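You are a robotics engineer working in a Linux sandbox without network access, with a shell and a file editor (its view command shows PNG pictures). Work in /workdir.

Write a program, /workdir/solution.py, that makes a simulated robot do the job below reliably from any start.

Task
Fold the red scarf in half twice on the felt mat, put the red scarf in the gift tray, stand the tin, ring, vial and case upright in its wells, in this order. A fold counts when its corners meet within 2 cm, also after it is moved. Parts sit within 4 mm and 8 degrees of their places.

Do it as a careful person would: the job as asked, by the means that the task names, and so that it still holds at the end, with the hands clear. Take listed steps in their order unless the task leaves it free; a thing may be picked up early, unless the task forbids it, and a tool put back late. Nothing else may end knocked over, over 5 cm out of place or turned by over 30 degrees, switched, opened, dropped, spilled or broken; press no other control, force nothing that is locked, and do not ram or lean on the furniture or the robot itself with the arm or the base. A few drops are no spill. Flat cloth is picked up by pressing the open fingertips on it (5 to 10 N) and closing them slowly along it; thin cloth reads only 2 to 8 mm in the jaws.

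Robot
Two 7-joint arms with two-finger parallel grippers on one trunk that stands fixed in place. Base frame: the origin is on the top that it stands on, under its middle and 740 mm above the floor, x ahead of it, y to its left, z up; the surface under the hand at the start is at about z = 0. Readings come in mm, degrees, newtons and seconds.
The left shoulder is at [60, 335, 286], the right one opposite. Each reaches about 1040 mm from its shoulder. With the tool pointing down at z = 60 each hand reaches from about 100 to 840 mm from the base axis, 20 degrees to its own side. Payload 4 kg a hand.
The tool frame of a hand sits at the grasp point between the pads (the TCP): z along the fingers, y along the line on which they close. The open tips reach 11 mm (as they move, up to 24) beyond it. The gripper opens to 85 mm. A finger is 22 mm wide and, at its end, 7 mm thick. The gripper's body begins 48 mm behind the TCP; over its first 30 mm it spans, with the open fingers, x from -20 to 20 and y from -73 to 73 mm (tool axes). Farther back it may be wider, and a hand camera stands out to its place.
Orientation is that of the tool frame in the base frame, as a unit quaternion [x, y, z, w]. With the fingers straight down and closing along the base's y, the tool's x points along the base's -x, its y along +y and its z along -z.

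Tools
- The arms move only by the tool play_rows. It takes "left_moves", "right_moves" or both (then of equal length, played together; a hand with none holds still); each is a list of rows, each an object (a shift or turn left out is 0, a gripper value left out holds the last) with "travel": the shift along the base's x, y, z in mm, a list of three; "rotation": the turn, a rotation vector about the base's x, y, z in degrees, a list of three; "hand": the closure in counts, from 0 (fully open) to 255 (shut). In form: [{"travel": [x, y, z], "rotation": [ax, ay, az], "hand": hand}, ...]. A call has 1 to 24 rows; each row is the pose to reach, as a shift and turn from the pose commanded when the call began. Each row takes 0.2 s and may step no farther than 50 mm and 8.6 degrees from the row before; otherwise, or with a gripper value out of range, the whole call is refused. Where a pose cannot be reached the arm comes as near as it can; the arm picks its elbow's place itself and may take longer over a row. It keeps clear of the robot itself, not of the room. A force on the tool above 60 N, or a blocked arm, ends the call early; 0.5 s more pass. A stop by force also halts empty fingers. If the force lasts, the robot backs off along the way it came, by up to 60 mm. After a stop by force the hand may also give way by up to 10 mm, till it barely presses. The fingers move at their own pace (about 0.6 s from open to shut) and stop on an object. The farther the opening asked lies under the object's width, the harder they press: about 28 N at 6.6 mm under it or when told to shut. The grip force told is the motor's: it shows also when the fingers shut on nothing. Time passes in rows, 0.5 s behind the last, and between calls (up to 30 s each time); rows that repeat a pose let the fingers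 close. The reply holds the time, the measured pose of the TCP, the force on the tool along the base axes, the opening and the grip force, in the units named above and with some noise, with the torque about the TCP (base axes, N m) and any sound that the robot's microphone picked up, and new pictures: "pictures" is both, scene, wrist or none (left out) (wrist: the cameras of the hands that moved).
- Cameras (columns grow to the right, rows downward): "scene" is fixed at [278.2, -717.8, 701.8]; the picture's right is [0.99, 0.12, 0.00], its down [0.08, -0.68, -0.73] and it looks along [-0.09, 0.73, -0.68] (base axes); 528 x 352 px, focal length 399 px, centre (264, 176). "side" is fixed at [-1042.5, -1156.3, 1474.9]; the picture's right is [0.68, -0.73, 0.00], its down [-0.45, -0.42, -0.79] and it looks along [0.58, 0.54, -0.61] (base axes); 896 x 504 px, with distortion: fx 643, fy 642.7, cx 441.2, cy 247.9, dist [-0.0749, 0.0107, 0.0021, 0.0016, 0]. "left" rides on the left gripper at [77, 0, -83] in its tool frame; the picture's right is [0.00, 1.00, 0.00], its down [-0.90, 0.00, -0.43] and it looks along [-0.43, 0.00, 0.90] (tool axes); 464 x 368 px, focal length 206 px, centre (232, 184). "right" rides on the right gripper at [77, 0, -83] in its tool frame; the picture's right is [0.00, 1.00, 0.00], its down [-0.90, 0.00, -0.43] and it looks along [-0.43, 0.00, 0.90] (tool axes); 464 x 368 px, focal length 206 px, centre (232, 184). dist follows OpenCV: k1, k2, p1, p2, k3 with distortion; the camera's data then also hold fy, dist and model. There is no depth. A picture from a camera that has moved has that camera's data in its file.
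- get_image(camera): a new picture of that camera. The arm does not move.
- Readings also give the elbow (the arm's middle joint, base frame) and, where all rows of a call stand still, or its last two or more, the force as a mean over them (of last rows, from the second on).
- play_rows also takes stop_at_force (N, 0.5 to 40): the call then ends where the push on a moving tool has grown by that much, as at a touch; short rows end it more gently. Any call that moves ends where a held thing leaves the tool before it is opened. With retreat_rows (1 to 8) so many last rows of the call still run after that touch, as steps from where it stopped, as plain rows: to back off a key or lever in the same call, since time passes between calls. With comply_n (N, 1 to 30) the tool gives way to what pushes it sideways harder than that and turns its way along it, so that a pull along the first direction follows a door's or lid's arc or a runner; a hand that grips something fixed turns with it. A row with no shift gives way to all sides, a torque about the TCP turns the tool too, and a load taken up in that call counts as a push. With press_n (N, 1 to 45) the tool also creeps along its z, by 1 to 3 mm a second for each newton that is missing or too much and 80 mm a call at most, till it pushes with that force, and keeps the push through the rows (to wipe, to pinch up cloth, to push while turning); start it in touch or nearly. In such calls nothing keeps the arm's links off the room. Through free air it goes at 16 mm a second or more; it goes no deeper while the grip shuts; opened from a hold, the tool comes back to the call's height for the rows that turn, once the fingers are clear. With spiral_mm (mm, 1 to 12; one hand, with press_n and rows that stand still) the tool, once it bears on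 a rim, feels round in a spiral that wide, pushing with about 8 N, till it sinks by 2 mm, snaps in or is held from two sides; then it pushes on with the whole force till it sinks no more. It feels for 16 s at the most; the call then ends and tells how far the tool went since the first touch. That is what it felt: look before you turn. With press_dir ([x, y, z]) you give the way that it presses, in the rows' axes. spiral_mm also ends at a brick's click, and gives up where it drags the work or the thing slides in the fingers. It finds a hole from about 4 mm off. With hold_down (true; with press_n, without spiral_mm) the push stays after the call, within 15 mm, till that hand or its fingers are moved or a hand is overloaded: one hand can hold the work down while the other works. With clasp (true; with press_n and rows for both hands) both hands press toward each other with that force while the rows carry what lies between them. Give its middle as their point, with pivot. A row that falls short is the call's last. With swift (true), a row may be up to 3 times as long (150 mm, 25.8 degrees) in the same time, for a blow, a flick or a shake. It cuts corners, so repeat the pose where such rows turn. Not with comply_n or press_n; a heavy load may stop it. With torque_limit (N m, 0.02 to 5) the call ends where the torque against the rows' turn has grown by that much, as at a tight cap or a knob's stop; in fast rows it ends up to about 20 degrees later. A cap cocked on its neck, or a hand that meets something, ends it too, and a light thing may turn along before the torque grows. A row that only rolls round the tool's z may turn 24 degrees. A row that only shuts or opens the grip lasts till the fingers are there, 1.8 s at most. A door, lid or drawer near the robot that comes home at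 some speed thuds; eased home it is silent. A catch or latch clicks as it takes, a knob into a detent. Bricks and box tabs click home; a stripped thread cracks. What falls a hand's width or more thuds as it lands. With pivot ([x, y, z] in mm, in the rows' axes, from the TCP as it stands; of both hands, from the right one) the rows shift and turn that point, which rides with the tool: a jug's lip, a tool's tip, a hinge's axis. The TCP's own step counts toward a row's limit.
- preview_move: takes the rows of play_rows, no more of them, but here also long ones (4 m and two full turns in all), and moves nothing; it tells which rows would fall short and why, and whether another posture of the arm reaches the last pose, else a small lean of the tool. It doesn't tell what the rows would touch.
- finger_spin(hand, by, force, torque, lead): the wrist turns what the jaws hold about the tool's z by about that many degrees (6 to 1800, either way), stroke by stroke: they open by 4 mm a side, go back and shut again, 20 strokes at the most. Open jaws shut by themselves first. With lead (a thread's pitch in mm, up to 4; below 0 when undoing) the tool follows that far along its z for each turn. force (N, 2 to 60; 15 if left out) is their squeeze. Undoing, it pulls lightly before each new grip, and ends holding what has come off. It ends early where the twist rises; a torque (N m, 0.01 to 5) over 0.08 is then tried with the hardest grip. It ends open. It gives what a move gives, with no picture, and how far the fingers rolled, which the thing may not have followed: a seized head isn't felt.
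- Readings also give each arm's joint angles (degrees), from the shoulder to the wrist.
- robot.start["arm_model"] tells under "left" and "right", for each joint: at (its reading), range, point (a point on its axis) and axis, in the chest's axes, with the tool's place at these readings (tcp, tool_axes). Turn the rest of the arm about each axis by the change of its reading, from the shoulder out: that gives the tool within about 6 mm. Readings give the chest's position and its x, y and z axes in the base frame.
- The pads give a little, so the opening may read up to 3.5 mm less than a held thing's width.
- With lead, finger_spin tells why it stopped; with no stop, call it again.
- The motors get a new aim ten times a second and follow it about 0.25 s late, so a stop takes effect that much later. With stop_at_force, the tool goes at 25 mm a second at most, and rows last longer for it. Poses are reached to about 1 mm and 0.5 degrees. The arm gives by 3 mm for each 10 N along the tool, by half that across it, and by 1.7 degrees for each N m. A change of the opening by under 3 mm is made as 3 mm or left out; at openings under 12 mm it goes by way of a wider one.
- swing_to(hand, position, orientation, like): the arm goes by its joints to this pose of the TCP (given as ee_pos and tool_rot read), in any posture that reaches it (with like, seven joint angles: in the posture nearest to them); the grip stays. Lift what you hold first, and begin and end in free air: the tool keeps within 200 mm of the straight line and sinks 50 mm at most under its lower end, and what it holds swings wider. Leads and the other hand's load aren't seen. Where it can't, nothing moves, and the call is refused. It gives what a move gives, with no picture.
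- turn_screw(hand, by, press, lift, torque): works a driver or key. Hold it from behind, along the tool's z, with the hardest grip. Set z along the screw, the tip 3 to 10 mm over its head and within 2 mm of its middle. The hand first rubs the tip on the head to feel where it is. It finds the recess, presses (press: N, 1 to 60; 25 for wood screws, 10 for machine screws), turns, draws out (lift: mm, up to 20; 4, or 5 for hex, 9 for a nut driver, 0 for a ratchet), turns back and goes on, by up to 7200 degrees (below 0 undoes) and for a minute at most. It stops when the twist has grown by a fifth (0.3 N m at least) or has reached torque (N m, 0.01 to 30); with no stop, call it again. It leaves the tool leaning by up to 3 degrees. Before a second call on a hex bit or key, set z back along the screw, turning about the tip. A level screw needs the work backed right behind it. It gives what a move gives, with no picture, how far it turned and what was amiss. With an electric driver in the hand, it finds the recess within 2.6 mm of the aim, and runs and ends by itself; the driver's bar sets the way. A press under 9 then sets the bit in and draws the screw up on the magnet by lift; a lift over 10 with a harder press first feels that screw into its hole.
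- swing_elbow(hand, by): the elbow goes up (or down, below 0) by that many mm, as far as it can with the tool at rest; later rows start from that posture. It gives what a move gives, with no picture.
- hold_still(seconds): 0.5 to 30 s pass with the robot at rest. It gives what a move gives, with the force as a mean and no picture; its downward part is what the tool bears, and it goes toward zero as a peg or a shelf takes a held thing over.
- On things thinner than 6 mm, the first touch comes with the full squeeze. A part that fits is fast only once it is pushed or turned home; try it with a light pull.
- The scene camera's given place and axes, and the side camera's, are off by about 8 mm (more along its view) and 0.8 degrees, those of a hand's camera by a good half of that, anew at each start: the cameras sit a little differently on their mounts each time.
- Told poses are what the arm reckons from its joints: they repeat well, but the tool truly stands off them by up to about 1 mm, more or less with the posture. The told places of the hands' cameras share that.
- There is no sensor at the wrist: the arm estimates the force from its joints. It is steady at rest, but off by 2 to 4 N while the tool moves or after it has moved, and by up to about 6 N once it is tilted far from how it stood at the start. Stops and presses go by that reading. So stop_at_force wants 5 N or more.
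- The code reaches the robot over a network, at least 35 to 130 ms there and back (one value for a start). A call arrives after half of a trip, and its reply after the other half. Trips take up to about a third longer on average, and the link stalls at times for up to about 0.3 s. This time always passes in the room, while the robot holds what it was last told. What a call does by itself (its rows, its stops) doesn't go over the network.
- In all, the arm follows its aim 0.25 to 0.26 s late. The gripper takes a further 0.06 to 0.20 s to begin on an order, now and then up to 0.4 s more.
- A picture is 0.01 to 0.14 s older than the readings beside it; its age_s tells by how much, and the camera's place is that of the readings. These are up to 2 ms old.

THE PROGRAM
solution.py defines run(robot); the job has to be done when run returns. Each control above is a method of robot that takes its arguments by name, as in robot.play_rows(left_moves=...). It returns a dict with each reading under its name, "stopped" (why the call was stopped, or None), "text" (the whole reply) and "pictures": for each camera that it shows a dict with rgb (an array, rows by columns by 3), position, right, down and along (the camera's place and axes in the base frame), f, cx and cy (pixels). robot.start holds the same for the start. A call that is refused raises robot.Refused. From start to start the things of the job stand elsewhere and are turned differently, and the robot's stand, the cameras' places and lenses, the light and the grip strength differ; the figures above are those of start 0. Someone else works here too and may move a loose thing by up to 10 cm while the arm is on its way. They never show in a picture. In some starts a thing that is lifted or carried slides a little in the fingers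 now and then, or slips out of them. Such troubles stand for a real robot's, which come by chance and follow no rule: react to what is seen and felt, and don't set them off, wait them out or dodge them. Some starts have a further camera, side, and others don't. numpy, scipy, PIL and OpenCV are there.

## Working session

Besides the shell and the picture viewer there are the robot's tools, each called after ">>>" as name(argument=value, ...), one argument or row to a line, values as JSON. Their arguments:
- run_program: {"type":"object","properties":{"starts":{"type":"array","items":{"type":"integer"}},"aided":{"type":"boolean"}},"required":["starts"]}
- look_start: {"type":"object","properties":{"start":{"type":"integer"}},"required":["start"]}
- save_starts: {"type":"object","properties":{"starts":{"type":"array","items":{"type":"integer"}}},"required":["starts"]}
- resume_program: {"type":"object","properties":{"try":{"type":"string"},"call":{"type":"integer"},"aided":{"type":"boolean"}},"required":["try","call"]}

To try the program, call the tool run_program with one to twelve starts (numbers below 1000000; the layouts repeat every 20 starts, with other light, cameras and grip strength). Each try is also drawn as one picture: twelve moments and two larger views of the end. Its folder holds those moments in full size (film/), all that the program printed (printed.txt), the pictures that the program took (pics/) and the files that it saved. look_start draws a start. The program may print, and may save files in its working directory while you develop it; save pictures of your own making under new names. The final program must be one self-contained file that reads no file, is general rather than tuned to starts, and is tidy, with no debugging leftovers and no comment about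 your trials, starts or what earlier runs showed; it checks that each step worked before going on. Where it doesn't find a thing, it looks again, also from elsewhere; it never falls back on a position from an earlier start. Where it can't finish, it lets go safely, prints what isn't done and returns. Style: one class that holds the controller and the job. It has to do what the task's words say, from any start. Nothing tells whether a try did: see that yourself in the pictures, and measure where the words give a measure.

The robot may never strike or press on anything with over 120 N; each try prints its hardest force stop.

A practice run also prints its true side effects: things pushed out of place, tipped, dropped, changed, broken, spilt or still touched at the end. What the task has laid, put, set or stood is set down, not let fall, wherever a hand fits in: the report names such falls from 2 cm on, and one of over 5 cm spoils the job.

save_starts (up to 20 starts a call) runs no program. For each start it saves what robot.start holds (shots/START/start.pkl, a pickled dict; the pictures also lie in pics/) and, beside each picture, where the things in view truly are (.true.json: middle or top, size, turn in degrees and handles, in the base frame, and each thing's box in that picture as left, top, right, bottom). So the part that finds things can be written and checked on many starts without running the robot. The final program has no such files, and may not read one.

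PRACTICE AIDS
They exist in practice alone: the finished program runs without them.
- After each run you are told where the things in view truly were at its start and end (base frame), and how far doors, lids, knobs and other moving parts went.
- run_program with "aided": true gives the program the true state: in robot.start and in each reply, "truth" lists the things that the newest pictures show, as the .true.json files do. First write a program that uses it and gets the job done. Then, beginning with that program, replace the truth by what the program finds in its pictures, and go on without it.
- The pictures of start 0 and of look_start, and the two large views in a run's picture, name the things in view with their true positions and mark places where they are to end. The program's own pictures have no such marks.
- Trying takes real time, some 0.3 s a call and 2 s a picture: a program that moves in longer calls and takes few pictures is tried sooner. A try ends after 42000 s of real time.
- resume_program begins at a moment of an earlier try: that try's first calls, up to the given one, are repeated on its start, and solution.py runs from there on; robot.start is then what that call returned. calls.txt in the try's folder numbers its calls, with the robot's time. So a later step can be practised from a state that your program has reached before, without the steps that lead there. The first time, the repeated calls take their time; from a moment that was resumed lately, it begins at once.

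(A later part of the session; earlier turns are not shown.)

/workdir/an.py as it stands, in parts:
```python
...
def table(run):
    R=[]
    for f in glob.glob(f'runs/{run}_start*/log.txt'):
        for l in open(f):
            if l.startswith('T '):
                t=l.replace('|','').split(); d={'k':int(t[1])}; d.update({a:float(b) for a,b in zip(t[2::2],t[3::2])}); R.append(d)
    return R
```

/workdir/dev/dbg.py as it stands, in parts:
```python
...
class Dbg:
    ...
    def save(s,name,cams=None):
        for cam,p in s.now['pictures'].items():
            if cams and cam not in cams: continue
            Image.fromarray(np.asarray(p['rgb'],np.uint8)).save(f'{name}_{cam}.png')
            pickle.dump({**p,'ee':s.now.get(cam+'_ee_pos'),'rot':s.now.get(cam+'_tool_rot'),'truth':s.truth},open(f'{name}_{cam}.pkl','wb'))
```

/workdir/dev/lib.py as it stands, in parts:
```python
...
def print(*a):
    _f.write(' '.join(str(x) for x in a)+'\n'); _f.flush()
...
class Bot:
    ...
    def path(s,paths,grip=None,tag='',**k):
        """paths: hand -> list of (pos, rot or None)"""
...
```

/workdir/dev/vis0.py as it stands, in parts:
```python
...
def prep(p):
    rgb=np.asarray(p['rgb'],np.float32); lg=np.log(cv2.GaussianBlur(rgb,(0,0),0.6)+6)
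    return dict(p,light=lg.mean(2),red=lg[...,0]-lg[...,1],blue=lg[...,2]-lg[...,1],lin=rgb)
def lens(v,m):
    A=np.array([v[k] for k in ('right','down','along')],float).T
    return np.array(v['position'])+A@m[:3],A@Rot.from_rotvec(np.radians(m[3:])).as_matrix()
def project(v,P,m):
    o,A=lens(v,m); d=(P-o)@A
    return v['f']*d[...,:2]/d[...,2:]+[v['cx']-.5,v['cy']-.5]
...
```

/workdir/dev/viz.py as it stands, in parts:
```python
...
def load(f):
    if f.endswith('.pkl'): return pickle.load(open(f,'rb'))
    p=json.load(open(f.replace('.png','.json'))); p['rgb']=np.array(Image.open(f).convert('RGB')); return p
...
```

View /workdir/pics/b.png

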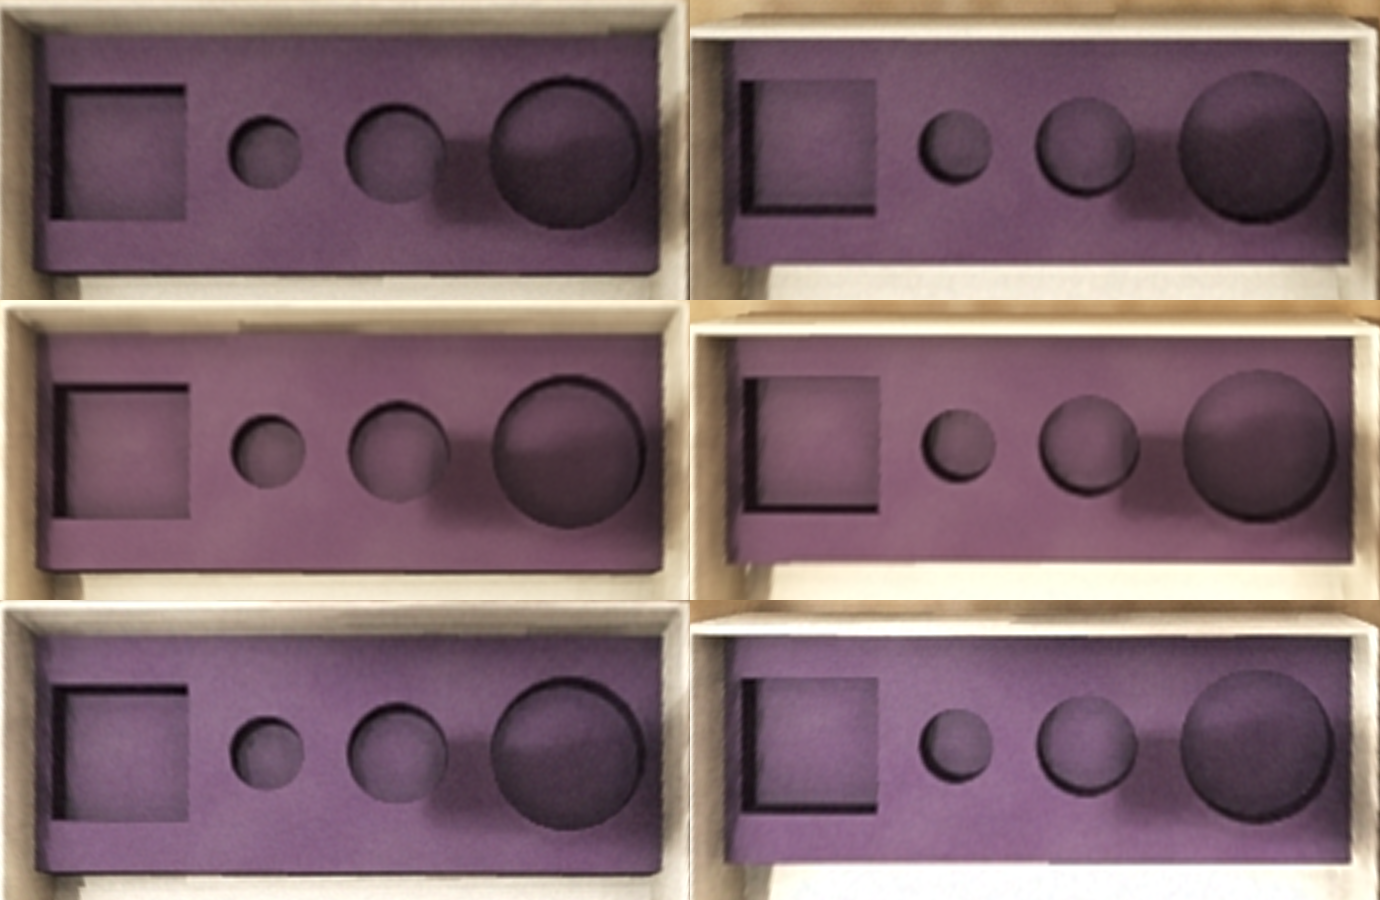

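```bash
cd /workdir; cat >> dev/vis0.py <<'E'
def circle(x,y,z,r,n=40,a0=0,a1=360):
    a=np.radians(a0+(np.arange(n)+.5)/n*(a1-a0)); c,s=np.cos(a),np.sin(a)
    return np.c_[x+r*c,y+r*s,np.full(n,z),-s,c,0*a]
def line(p,q,n=10,m=0.12):
    p,q=np.array(p,float),np.array(q,float); f=np.linspace(m,1-m,n)[:,None]
    return np.c_[p+f*(q-p),np.tile((q-p)/np.linalg.norm(q-p),(n,1))]
def square(x,y,z,h):
    C=[(x-h,y-h,z),(x+h,y-h,z),(x+h,y+h,z),(x-h,y+h,z)]
    return np.vstack([line(C[i],C[(i+1)%4]) for i in range(4)])
def place(S,q):
    R=Rot.from_euler('z',q[2],degrees=True).as_matrix().T
    return np.c_[S[:,:3]@R+[q[0],q[1],0],S[:,3:]@R]
def edges(v,ch,S,m,reach):
    uv=project(v,S[:,:3],m); t=project(v,S[:,:3]+.5*S[:,3:],m)-uv
    n=np.c_[-t[:,1],t[:,0]]/np.linalg.norm(t,axis=1)[:,None]
    s=np.arange(-reach-1.5,reach+1.51,.5); Q=uv[:,None]+s[:,None]*n[:,None]
    pr=map_coordinates(ch,[Q[...,1],Q[...,0]],order=1,cval=np.nan)
    g=np.nan_to_num(pr[:,4:]-pr[:,:-4]); s=s[2:-2]
    k=(g*np.exp(-.5*(s/reach)**2))[:,1:-1].argmax(1)+1; i=np.arange(len(k))
    a,b,c=g[i,k-1],g[i,k],g[i,k+1]
    off=s[k]+np.clip(.25*(c-a)/np.maximum(2*b-a-c,1e-6),-.5,.5)
    return uv+off[:,None]*n,n,b
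def fit(V,chan,shape,x,m,reaches=(6,3,2),full=.12):
    for reach in reaches:
        F=[edges(v,chan(v),shape(x,v),m,reach) for v in V]
        def res(x): return np.concatenate([((project(v,shape(x,v)[:,:3],m)-f[0])*f[1]).sum(1)*np.sqrt(np.clip(f[2]/full,0,1)) for v,f in zip(V,F)])
        r=least_squares(res,x,loss='cauchy',f_scale=reach/5); x=r.x
    return x,np.median(np.abs(r.fun)),np.median(np.concatenate([f[2] for f in F]))
E
cat > dev/t3.py <<'E'
import sys,pickle,time; sys.path.insert(0,'dev')
from vis0 import *
from PIL import Image
np.set_printoptions(precision=1,suppress=True,linewidth=170)
M=pickle.load(open('dev/mounts.pkl','rb'))
L=lambda s,n:prep(pickle.load(open(f'runs/026_start{s}/{n}_right.pkl','rb')))
def ins(x,v):
    z=x[3]
    return place(np.vstack([square(x[4],0,z,x[7]),circle(x[5],0,z,x[8]),circle(x[6],0,z,x[9]),circle(74,0,z,x[10]),line((95,x[11],z),(-95,x[11],z),30)]),x)
X=[]
for s in M:
    V=[L(s,'w0'),L(s,'w1')]; t=V[0]['truth']['gift tray']['centre']
    x,e,g=fit(V,lambda v:v['light'],ins,np.array([t[0],t[1]-107,0,16,-75,-26,17,23,12.5,17,26,39.]),M[s],(4,2,2))
    X.append(x); print(s,x[:2]-t[:2],x[2:],round(e,2),round(g,2))
print(np.mean(X,0)[3:])
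ims=[]
for s in (0,3,8,9,12,18):
  for n,nm in (('tin','hair pin tin'),('ring','wooden scarf ring'),('vial','glitter vial'),('case','brooch case')):
    for k in 'hl':
        try: v=L(s,k+n)
        except FileNotFoundError: v=L(s,'l'+n)
        u=project(v,np.array(v['truth'][nm]['centre']),M[s]); r=24 if k=='h' else 42
        ims.append(cv2.resize(cv2.getRectSubPix(np.asarray(v['rgb'],np.uint8),(2*r,2*r),tuple(u)),(170,170),interpolation=cv2.INTER_CUBIC))
Image.fromarray(np.vstack([np.hstack(ims[i:i+8]) for i in range(0,len(ims),8)])).save('pics/b.png')
E
python dev/t3.py
```

```text
0 [   0. -107.] [  0.   15.3 -77.  -27.4  16.6  23.   12.4  17.   25.9  41.4] 0.12 0.58
2 [   0.3 -107.1] [ -0.   15.  -77.5 -27.8  16.4  23.2  12.6  17.2  26.1  41.5] 0.16 0.6
3 [  -0.6 -107.2] [  0.   15.6 -76.9 -27.3  16.7  23.1  12.5  17.1  26.   41.4] 0.12 0.52
5 [  -0.4 -107.8] [ -0.   15.5 -77.  -27.3  16.7  23.   12.5  17.   25.9  41.5] 0.28 0.59
6 [   0.2 -106.8] [ -0.   16.  -77.2 -27.6  16.6  23.1  12.5  17.1  26.   41.3] 0.13 0.56
8 [  -1.3 -107. ] [  0.2  16.6 -75.9 -26.7  17.1  23.   12.5  17.   25.8  40.9] 0.14 0.62
9 [   1.3 -107.5] [  0.1  15.  -77.3 -27.6  16.5  23.   12.5  17.2  26.   41.3] 0.1 0.53
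12 [   0.1 -108.2] [ -0.1  15.3 -77.7 -27.9  16.5  23.2  12.5  17.2  26.   41.8] 0.12 0.57
16 [   0.9 -107.2] [  0.1  14.2 -77.9 -28.1  16.3  23.2  12.5  17.2  26.2  41.5] 0.16 0.52
18 [   0.6 -106.9] [  0.1  15.1 -77.4 -27.6  16.5  23.1  12.5  17.1  26.   41.6] 0.15 0.62
[ 15.4 -77.2 -27.5  16.6  23.1  12.5  17.1  26.   41.4]
```

View /workdir/pics/b.png

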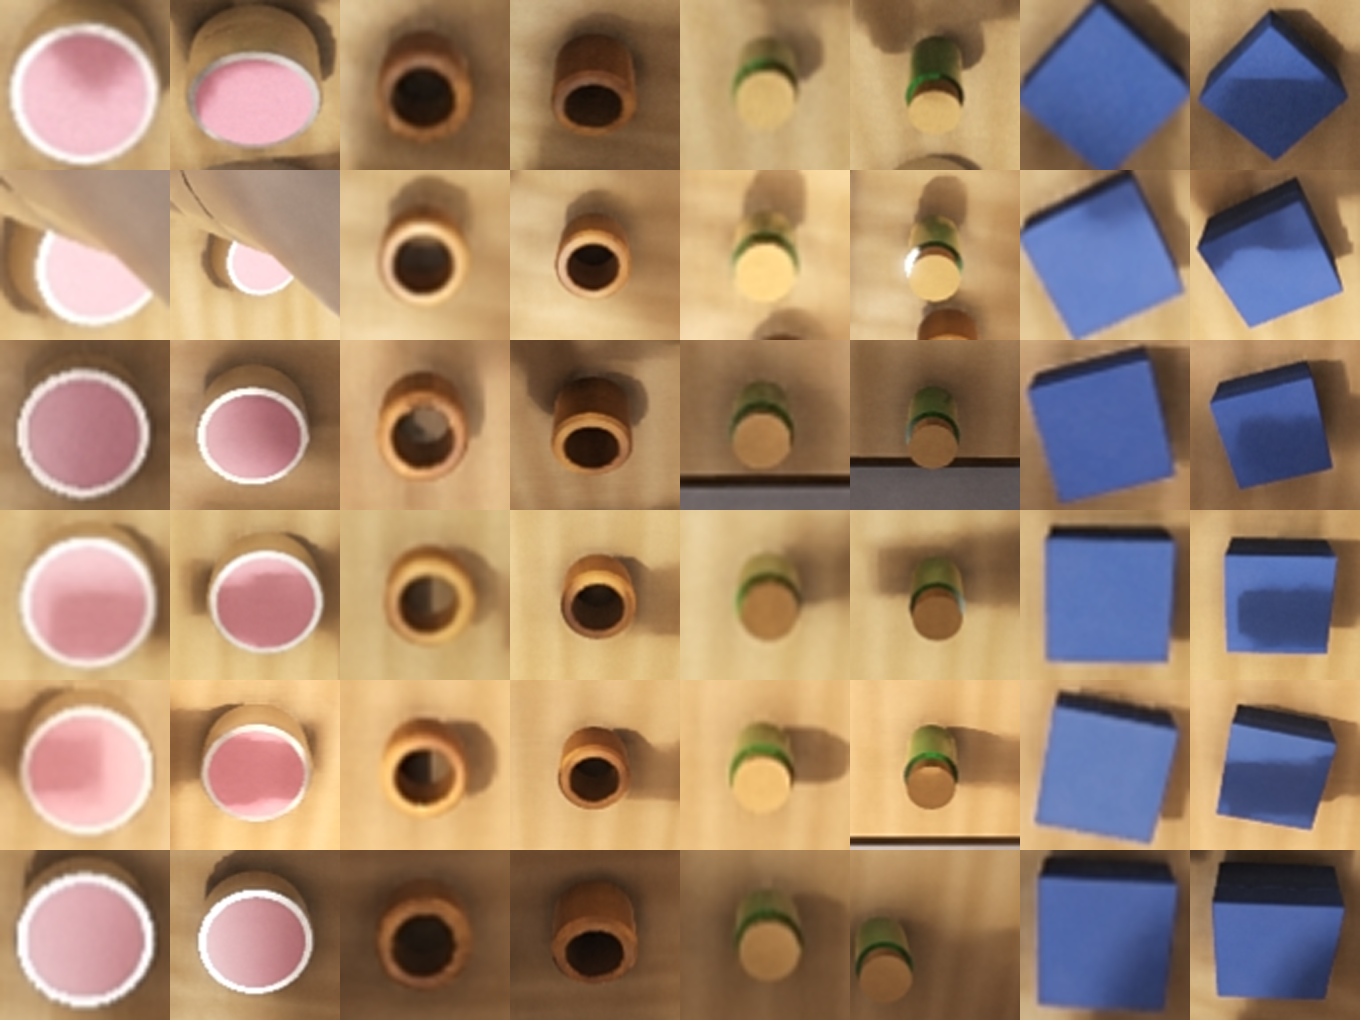

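```bash
cd /workdir
cat > dev/t4.py <<'E'
import sys,pickle,time,os; sys.path.insert(0,'dev')
from vis0 import *
np.set_printoptions(precision=2,suppress=True,linewidth=170)
M=pickle.load(open('dev/mounts.pkl','rb'))
N={'tin':'hair pin tin','ring':'wooden scarf ring','vial':'glitter vial','case':'brooch case'}
def views(n,ks='hl'):
    for s in M:
        for k in ks:
            f=f'runs/026_start{s}/{k}{n}_right.pkl'
            if not os.path.exists(f): continue
            v=prep(pickle.load(open(f,'rb'))); c=np.array(v['truth'][N[n]]['centre'])
            if np.linalg.norm(np.array(v['ee'][:2])-c[:2])>3: continue
            o,_=lens(v,M[s]); v['q']=np.r_[c[:2],np.degrees(np.arctan2(o[1]-c[1],o[0]-c[0]))]; v['m']=M[s]; yield v
def feat(n,ch,shape,x):
    V=list(views(n)); x=np.array(x,float)
    for reach in (2.5,2,1.5):
        F=[edges(v,ch(v),place(shape(x),v['q']),v['m'],reach) for v in V]
        r=least_squares(lambda x:np.concatenate([((project(v,place(shape(x),v['q'])[:,:3],v['m'])-f[0])*f[1]).sum(1)*np.sqrt(np.clip(f[2]/.1,0,1)) for v,f in zip(V,F)]),x,loss='soft_l1'); x=r.x
    g=[np.median(f[2]) for f in F]
    print(n,x,'res',round(np.median(np.abs(r.fun)),2),'strength',np.percentile(g,[0,20,50]))
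B=lambda v:v['light']+(2*v['blue']-v['red'])/3; G=lambda v:v['light']-(v['blue']+v['red'])/3
feat('tin',lambda v:-B(v),lambda x:circle(0,0,x[1],x[0]),[25,25])
feat('tin',lambda v:-v['red'],lambda x:circle(0,0,x[1],x[0]),[22,25])
feat('ring',lambda v:v['light'],lambda x:circle(0,0,x[1],x[0]),[11,26])
feat('ring',lambda v:v['blue']-v['red'],lambda x:circle(0,0,25,x[0],20,100,260),[16])
feat('ring',lambda v:v['blue']-v['red'],lambda x:circle(0,0,1,x[0],20,-80,80),[16])
feat('vial',lambda v:-v['red'],lambda x:circle(0,0,x[1],x[0],20,-85,85),[10.5,35])
feat('vial',lambda v:-v['light'],lambda x:circle(0,0,x[1],x[0],20,-95,95),[10.5,42])
feat('vial',lambda v:v['red'],lambda x:np.vstack([line((0,x[0],4),(0,x[0],34))[:,[0,1,2,3,4,5]],line((0,-x[0],34),(0,-x[0],4))]),[11.5])
def col(n,S):
    o=[]
    for v in views(n):
        u=project(v,place(S,v['q'])[:,:3],v['m']); o.append([np.median(map_coordinates(v[k],[u[:,1],u[:,0]],order=1)) for k in('red','blue','light')])
    o=np.array(o); print(n,'min',o.min(0),'med',np.median(o,0),'max',o.max(0))
col('tin',circle(0,0,25,15)); col('ring',circle(0,0,26,14)); col('ring',circle(0,0,26,7)); col('vial',circle(0,0,31,11.5,10,-70,70)); col('vial',circle(0,0,15,11.5,10,-70,70)); col('case',circle(0,0,29,15)); print('table'); col('ring',circle(0,0,0,34)); col('vial',circle(0,0,0,34))
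o=[]
for s in M:
    v=prep(pickle.load(open(f'runs/026_start{s}/w0_right.pkl','rb'))); t=v['truth']['gift tray']['centre']
    r=[]
    for P in ([t[0],t[1]-80,16],[t[0],t[1],4]):
        u=project(v,np.array(P,float),M[s]).astype(int); r+=[v[k][u[1]-2:u[1]+3,u[0]-9:u[0]+9].mean() for k in('red','blue','light')]
    o.append(r)
print(np.array(o).min(0),np.array(o).max(0))
E
python dev/t4.py
```

```text
tin [24.08 24.96] res 0.53 strength [0.28 0.49 0.61]
tin [20.49 25.01] res 0.5 strength [0.11 0.12 0.16]
ring [10.55 26.28] res 0.49 strength [0.82 0.92 1.02]
ring [16.5] res 0.47 strength [0.06 0.13 0.15]
ring [15.02] res 0.47 strength [0.19 0.25 0.29]
vial [ 8.64 31.28] res 0.44 strength [0.08 0.17 0.19]
vial [ 9.84 41.39] res 0.49 strength [0.22 0.34 0.41]
vial [11.11] res 0.75 strength [0.04 0.06 0.09]
tin min [ 0.18 -0.01  4.99] med [0.29 0.05 5.2 ] max [0.48 0.1  5.44]
ring min [ 0.2  -0.57  4.36] med [ 0.32 -0.44  4.88] max [ 0.45 -0.3   5.24]
ring min [ 0.31 -0.59  3.25] med [ 0.41 -0.41  3.62] max [ 0.52 -0.29  3.92]
vial min [-0.16 -0.8   3.87] med [ 0.03 -0.59  4.49] max [ 0.13 -0.49  4.85]
vial min [ 0.03 -0.67  4.04] med [ 0.17 -0.55  4.53] max [ 0.22 -0.42  4.9 ]
case min [-0.28  0.35  4.26] med [-0.24  0.47  4.71] max [-0.16  0.55  4.99]
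table
ring min [ 0.14 -0.41  4.36] med [ 0.2  -0.34  5.09] max [ 0.34 -0.28  5.23]
vial min [ 0.12 -0.41  4.57] med [ 0.18 -0.35  5.13] max [ 0.29 -0.26  5.24]
[ 0.29  0.16  4.19  0.   -0.19  5.12] [ 0.37  0.28  4.92  0.12 -0.    5.56]
```

```bash
cd /workdir
cat > dev/t5.py <<'E'
import re,glob,numpy as np,json
np.set_printoptions(precision=1,suppress=True,linewidth=170)
for run,e in (('023',(0,0)),('024',(0,0)),('025',(-3,3))):
  R=[]
  for f in sorted(glob.glob(f'runs/{run}_start*/log.txt')):
    t=open(f).read().split('\n'); g=lambda l:np.array(json.loads(re.search(r' S(\[\[.*?\]\])',l).group(1)),float)
    i=[k for k,l in enumerate(t) if l.startswith('R flip')]
    if not i: continue
    aw=[l for l in t if ' away ' in l][-1]; fl=[l for l in t if ' flip ' in l and l.startswith('[')][-1]
    A,H,B=g(aw)[:,:2],g(fl)[:,:2],g(t[i[0]-1])[:,:2]; O=np.array([310,328])
    a=(A[0]+A[3])/2-O; b=(A[1]+A[2])/2-O
    pred=a*[1,-1]-b+e; out=(B[0]+B[3]-B[1]-B[2])/2
    R.append(np.r_[a,b,pred,out,out-pred,(B[1]+B[2]-A[1]-A[2])/2,(B[0]+B[3]-H[0]-H[3])/2])
    if np.abs(pred).max()>12: print(f,R[-1])
  R=np.array(R); print(run,'mean',R.mean(0)); print('    sd  ',R.std(0))
E
python dev/t5.py
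```

```text
runs/023_start60/log.txt [ 142.5  189.5  157.  -170.5  -14.5  -19.   -22.   -22.    -7.5   -3.    -2.5   -4.     0.5    0. ]
023 mean [ 153.6  180.3  152.9 -179.6    0.7   -0.7    0.1   -3.1   -0.6   -2.3   -1.8   -2.1    1.9    1.2]
    sd   [4.6 3.5 2.6 3.4 6.3 6.9 8.8 7.1 4.1 2.3 0.8 1.1 1.9 1.3]
024 mean [ 155.5  178.8  152.1 -181.2    3.4    2.4    2.8    0.9   -0.6   -1.5   -1.4   -1.6    0.8    0.5]
    sd   [2.4 1.8 2.7 1.8 3.8 3.6 4.9 4.1 2.7 2.3 0.7 0.8 1.  0.6]
025 mean [ 156.5  179.1  152.6 -180.9    0.8    4.8   -1.6   -1.1   -2.5   -5.9   -2.    -1.8    0.6    0.3]
    sd   [2.1 1.5 3.1 1.5 3.7 3.  5.5 3.5 4.  3.1 1.  0.7 0.4 0.3]
```

```bash
cd /workdir && ls && wc -l dev/*.py
```

```text
an.py
dev
lg.py
pics
pred.py
runs
sheet.py
shots
solution.py
start0
tbl.py
  125 dev/base.py
   33 dev/dbg.py
   45 dev/ex.py
  112 dev/fold.py
   82 dev/lib.py
   43 dev/sim.py
   47 dev/sim2.py
   13 dev/t1.py
   26 dev/t2.py
   24 dev/t3.py
   43 dev/t4.py
   15 dev/t5.py
   67 dev/vis0.py
   13 dev/viz.py
  688 total
```

```bash
cd /workdir && cat dev/base.py dev/dbg.py dev/ex.py
```

```text
"""Motion layer (dev copy)."""
import numpy as np
from scipy.spatial.transform import Rotation as Rot

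SIDES = ("left", "right")
DOWN = Rot.from_quat([0, 1, 0, 0])
UP = np.array([0.0, 0.0, 1.0])


class Base:
    def __init__(self, robot):
        self.robot = robot
        self.now = robot.start
        self.model = {s: {k: np.array(v, float) for k, v in robot.start["arm_model"][s].items()} for s in SIDES}
        self.chest = np.array(robot.start["chest position"], float)
        self.chest_axes = np.array(robot.start["chest axes"], float).T

    def call(self, name, **args):
        reply = getattr(self.robot, name)(**args)
        if "left_ee_pos" in reply:
            self.now = reply
        return reply

    def pos(self, side):
        return np.array(self.now[side + "_ee_pos"], float)

    def ori(self, side):
        return Rot.from_quat(self.now[side + "_tool_rot"])

    def joints(self, side):
        return np.array(self.now[side + "_joint angles"], float)

    def width(self, side):
        return float(self.now[side + "_width"])

    @staticmethod
    def tool(yaw, tilt=0.0, roll=0.0):
        return (Rot.from_euler("z", yaw, degrees=True) * DOWN * Rot.from_euler("y", -tilt, degrees=True)
                * Rot.from_euler("x", roll, degrees=True))

    @staticmethod
    def counts(width):
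        return int(round(np.clip(255 * (1 - width / 85.0), 0, 255)))

    @staticmethod
    def tip(width):
        return 24.0 - 13.0 * (width / 85.0) ** 2

    def chain(self, side, q):
        m = self.model[side]
        turn, shift = self.chest_axes, self.chest
        points, axes = np.empty((7, 3)), np.empty((7, 3))
        steps = Rot.from_rotvec(m["axis"] * np.radians(q - m["at"])[:, None]).as_matrix()
        for i in range(7):
            points[i] = turn @ m["point"][i] + shift
            axes[i] = turn @ m["axis"][i]
            turn = turn @ steps[i]
            shift = points[i] - turn @ m["point"][i]
        return turn @ m["tcp"] + shift, turn @ m["tool_axes"].T, points, axes

    def solve(self, side, pos, rot, seed, margin=4.0):
        lo, hi = self.model[side]["range"].T + np.array([[margin], [-margin]])
        q, goal = np.clip(seed, lo, hi), rot.as_matrix()
        for step in range(60):
            tcp, axes_now, points, axes = self.chain(side, q)
            err = np.r_[(pos - tcp) / 300.0, Rot.from_matrix(goal @ axes_now.T).as_rotvec()]
            if np.abs(err).max() < 2e-3 and step > 5:
                return q
            jac = np.vstack([np.cross(axes, tcp - points).T / 300.0, axes.T])
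            inv = jac.T @ np.linalg.inv(jac @ jac.T + 2e-3 * np.eye(6))
            wish = np.zeros(7)
            wish[2] = -0.3 * np.radians(q[2]) * (step < 25)
            dq = inv @ err + wish - inv @ (jac @ wish)
            q = np.clip(q + np.degrees(dq * min(1.0, 0.4 / max(np.abs(dq).max(), 1e-9))), lo, hi)
        return None

    def posture(self, side, pos, rot):
        """Elbow-up joint angles for a tool pose, or None."""
        m = self.model[side]
        wrist = pos - 309.0 * rot.apply(UP)
        reach = wrist - (self.chest + m["point"][1])
        q = np.array([np.degrees(np.arctan2(reach[1], reach[0])) * np.sign(m["axis"][0][2]), 25, 0, 100, 0, 55, 0.0])
        _, now, _, axes = self.chain(side, q)
        twist = Rot.from_matrix(rot.as_matrix() @ now.T).as_quat()
        q[6] = (np.degrees(2 * np.arctan2(twist[:3] @ axes[6], twist[3])) + 180) % 360 - 180
        return self.solve(side, pos, rot, q)

    def swing(self, side, pos, rot):
        pos = np.array(pos, float)
        like = self.posture(side, pos, rot)
        extra = {} if like is None else {"like": like.tolist()}
        return self.call("swing_to", hand=side, position=pos.tolist(), orientation=rot.as_quat().tolist(), **extra)

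    def move(self, goals, grip=None, step=45.0, turn=8.0, pictures="none", **options):
        """goals: side -> pose or list of poses; a pose is a position or (position, rotation)."""
        paths = {s: [g if isinstance(g, tuple) else (g, None) for g in (v if isinstance(v, list) else [v])]
                 for s, v in goals.items()}
        last = {s: (self.pos(s), self.ori(s)) for s in paths}
        rows = []
        for k in range(len(next(iter(paths.values())))):
            legs = {s: (np.array(p[k][0], float), last[s][1] if p[k][1] is None else p[k][1]) for s, p in paths.items()}
            spin = {s: (legs[s][1] * last[s][1].inv()).as_rotvec() for s in paths}
            n = max(1, *(int(np.ceil(max(np.linalg.norm(legs[s][0] - last[s][0]) / step,
                                         np.degrees(np.linalg.norm(spin[s])) / turn))) for s in paths))
            for f in np.arange(1, n + 1) / n:
                rows.append({s: (last[s][0] + f * (legs[s][0] - last[s][0]), Rot.from_rotvec(f * spin[s]) * last[s][1])
                             for s in paths})
            last = legs
        for first in range(0, len(rows), 24):
            args = {}
            for s in paths:
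                here, facing = self.pos(s), self.ori(s)
                args[s + "_moves"] = [{"travel": (r[s][0] - here).tolist(),
                                       "rotation": np.degrees((r[s][1] * facing.inv()).as_rotvec()).tolist()}
                                      for r in rows[first:first + 24]]
                if grip is not None:
                    for row in args[s + "_moves"]:
                        row["hand"] = self.counts(grip)
            reply = self.call("play_rows", pictures=pictures if first + 24 >= len(rows) else "none", **args, **options)
            if reply["stopped"] or "out of reach" in reply["text"]:
                return False
        return True

    def rows(self, rows, **options):
        return self.call("play_rows", **{s + "_moves": r for s, r in rows.items()}, **options)
import os,time,pickle,numpy as np
from PIL import Image
_f=open('log.txt','w')
def log(*a):
    _f.write(' '.join(str(x) for x in a)+'\n'); _f.flush()
START=int(os.getcwd().split('start')[-1].split('_')[0])
def ri(v): return str(np.round(np.array(v,float)).astype(int).tolist()).replace(' ','')
class Dbg:
    n=0; tag=''; truth=None
    def note(s,o):
        if s.truth is None: s.truth={}
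        for x in o.get('truth',[]) or []:
            s.truth[x['name']+('_top' if 'top' in x else '')]=x
    def call(s,name,**k):
        t=time.time(); s.n+=1
        try: o=super().call(name,**k)
        except s.robot.Refused as e:
            log(f'[{s.n} {s.tag} {name}] REFUSED',e); raise
        line=f"[{s.n} {s.tag} {name.replace('play_rows','')}] r{time.time()-t:.0f} t={o.get('clock')}"
        if 'left_ee_pos' in o:
            for h in ('left','right'):
                if h+'_moves' in k or k.get('hand')==h: line+=f" {h[0]}{ri(o[h+'_ee_pos'])} F{ri(o[h+'_contact_force'])} w{o[h+'_width']} g{o[h+'_grip_force']:.0f} q{ri(o[h+'_joint angles'])}"
        s.note(o)
        for x in o.get('truth',[]) or []:
            if x['name']=='red scarf': line+=f" S{ri(x['own_corners'])} top{x['top_z']:.0f} op{x['lies_open']}"
        extra=[l for l in o['text'].split('\n') if not l.startswith(('clock','left_','right_','chest','left joints allow','right joints allow','left mean','right mean'))]
        log(line,*extra)
        return o
    def save(s,name,cams=None):
        for cam,p in s.now['pictures'].items():
            if cams and cam not in cams: continue
            Image.fromarray(np.asarray(p['rgb'],np.uint8)).save(f'{name}_{cam}.png')
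            pickle.dump({**p,'ee':s.now.get(cam+'_ee_pos'),'rot':s.now.get(cam+'_tool_rot'),'truth':s.truth},open(f'{name}_{cam}.pkl','wb'))
from base import *
from dbg import *
class X(Dbg,Base):
    def sc(s):
        t=s.truth['red scarf']; return np.array(t['own_corners']),t['top_z'],t['lies_open']
    def pair(s,c,z,ang,half,yaw,roll=0,tilt=0):
        d=np.array([np.cos(np.radians(ang)),np.sin(np.radians(ang))])*half
        return {'left':(np.r_[c+d,z],s.tool(yaw,-tilt,roll)),'right':(np.r_[c-d,z],s.tool(yaw,tilt,roll))}
    def seq(s,L,**k): return s.move({h:[p[h] for p in L] for h in SIDES},**k)
    def touch(s,at,w,F,z=3):
        s.tag='down'; s.move({h:[(np.r_[p[:2],s.tip(w)+z+25],r),(np.r_[p[:2],s.tip(w)+z+3],r)] for h,(p,r) in at.items()},grip=w)
        s.tag='press'; s.rows({h:[{}]*4 for h in at},press_n=F,press_dir=[0,0,-1])
    def close(s,hands,prof,F):
        s.tag='close'; s.rows({h:[{'hand':s.counts(w),'rotation':[0,0,a]} for w,a in prof] for h in hands},press_n=F,press_dir=[0,0,-1])
    def shut(s,hands,**k):
        s.tag='shut'; s.rows({h:[{'hand':255}] for h in hands},**k)
def ramp(w0,w1,a0=0,a1=0,st=4.5,n=None):
    n=n or max(1,int(round(abs(w0-w1)/st))); return [(w0+(w1-w0)*(i+1)/n,a0+(a1-a0)*(i+1)/n) for i in range(n)]
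def closeall(s,hands,st,F,end=8):
    for i in range(4):
        w=max(s.width(h) for h in hands)
        if w<end+4: break
        s.close(hands,ramp(w,end,st=st),F)
X.closeall=closeall
def edge(s,at,d,g,prof,F,pics='none'):
    """at: hand->(edge point xy, inward xy, yaw). prof: list of (w, roll); inner finger stays put"""
    def pose(h,w,roll):
        e,u,yaw=at[h]; u=np.r_[u,0]; R=Rot.from_rotvec(np.cross(UP,u)*np.radians(roll))
        inner=R.apply(u*w/2-UP*s.tip(w)); outer=R.apply(-u*w/2-UP*s.tip(w))
        p=np.r_[e,0]+u*d-inner; p[2]=3+max(1-inner[2],-outer[2])
        return p,R*s.tool(yaw)
    w0,r0=d+g,prof[0][1]; P0={h:pose(h,w0,r0) for h in at}
    s.tag='down'; s.move({h:[(p+[0,0,30],r),(p+[0,0,3],r)] for h,(p,r) in P0.items()},grip=w0)
    s.tag='press'; s.rows({h:[{}]*4 for h in at},press_n=F,press_dir=[0,0,-1])
    s.tag='close'
    s.rows({h:[{'hand':s.counts(w),'travel':(pose(h,w,r)[0]-P0[h][0]).tolist(),'rotation':np.degrees((pose(h,w,r)[1]*P0[h][1].inv()).as_rotvec()).tolist()} for w,r in prof] for h in at},press_n=F,press_dir=[0,0,-1],pictures=pics)
X.edge=edge
def contact_pose(s,pt,yaw,tilt,w,lift=0):
    """pose whose lowest pad edge lies at pt"""
    R=s.tool(yaw,tilt); low=R.apply([11*np.sign(tilt),0,s.tip(w)])
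    return np.r_[pt[:2],3.8+lift]-low,R
def slide(s,hands,w0,w1,F,st=4.0,**k):
    s.tag='slide'
    return s.rows({h:[{'hand':s.counts(x),'travel':(-s.ori(h).apply(UP)*(s.tip(x)-s.tip(w0))).tolist()} for x,_ in ramp(w0,w1,st=st)] for h in hands},press_n=F,press_dir=[0,0,-1],**k)
X.contact_pose=contact_pose; X.slide=slide
```

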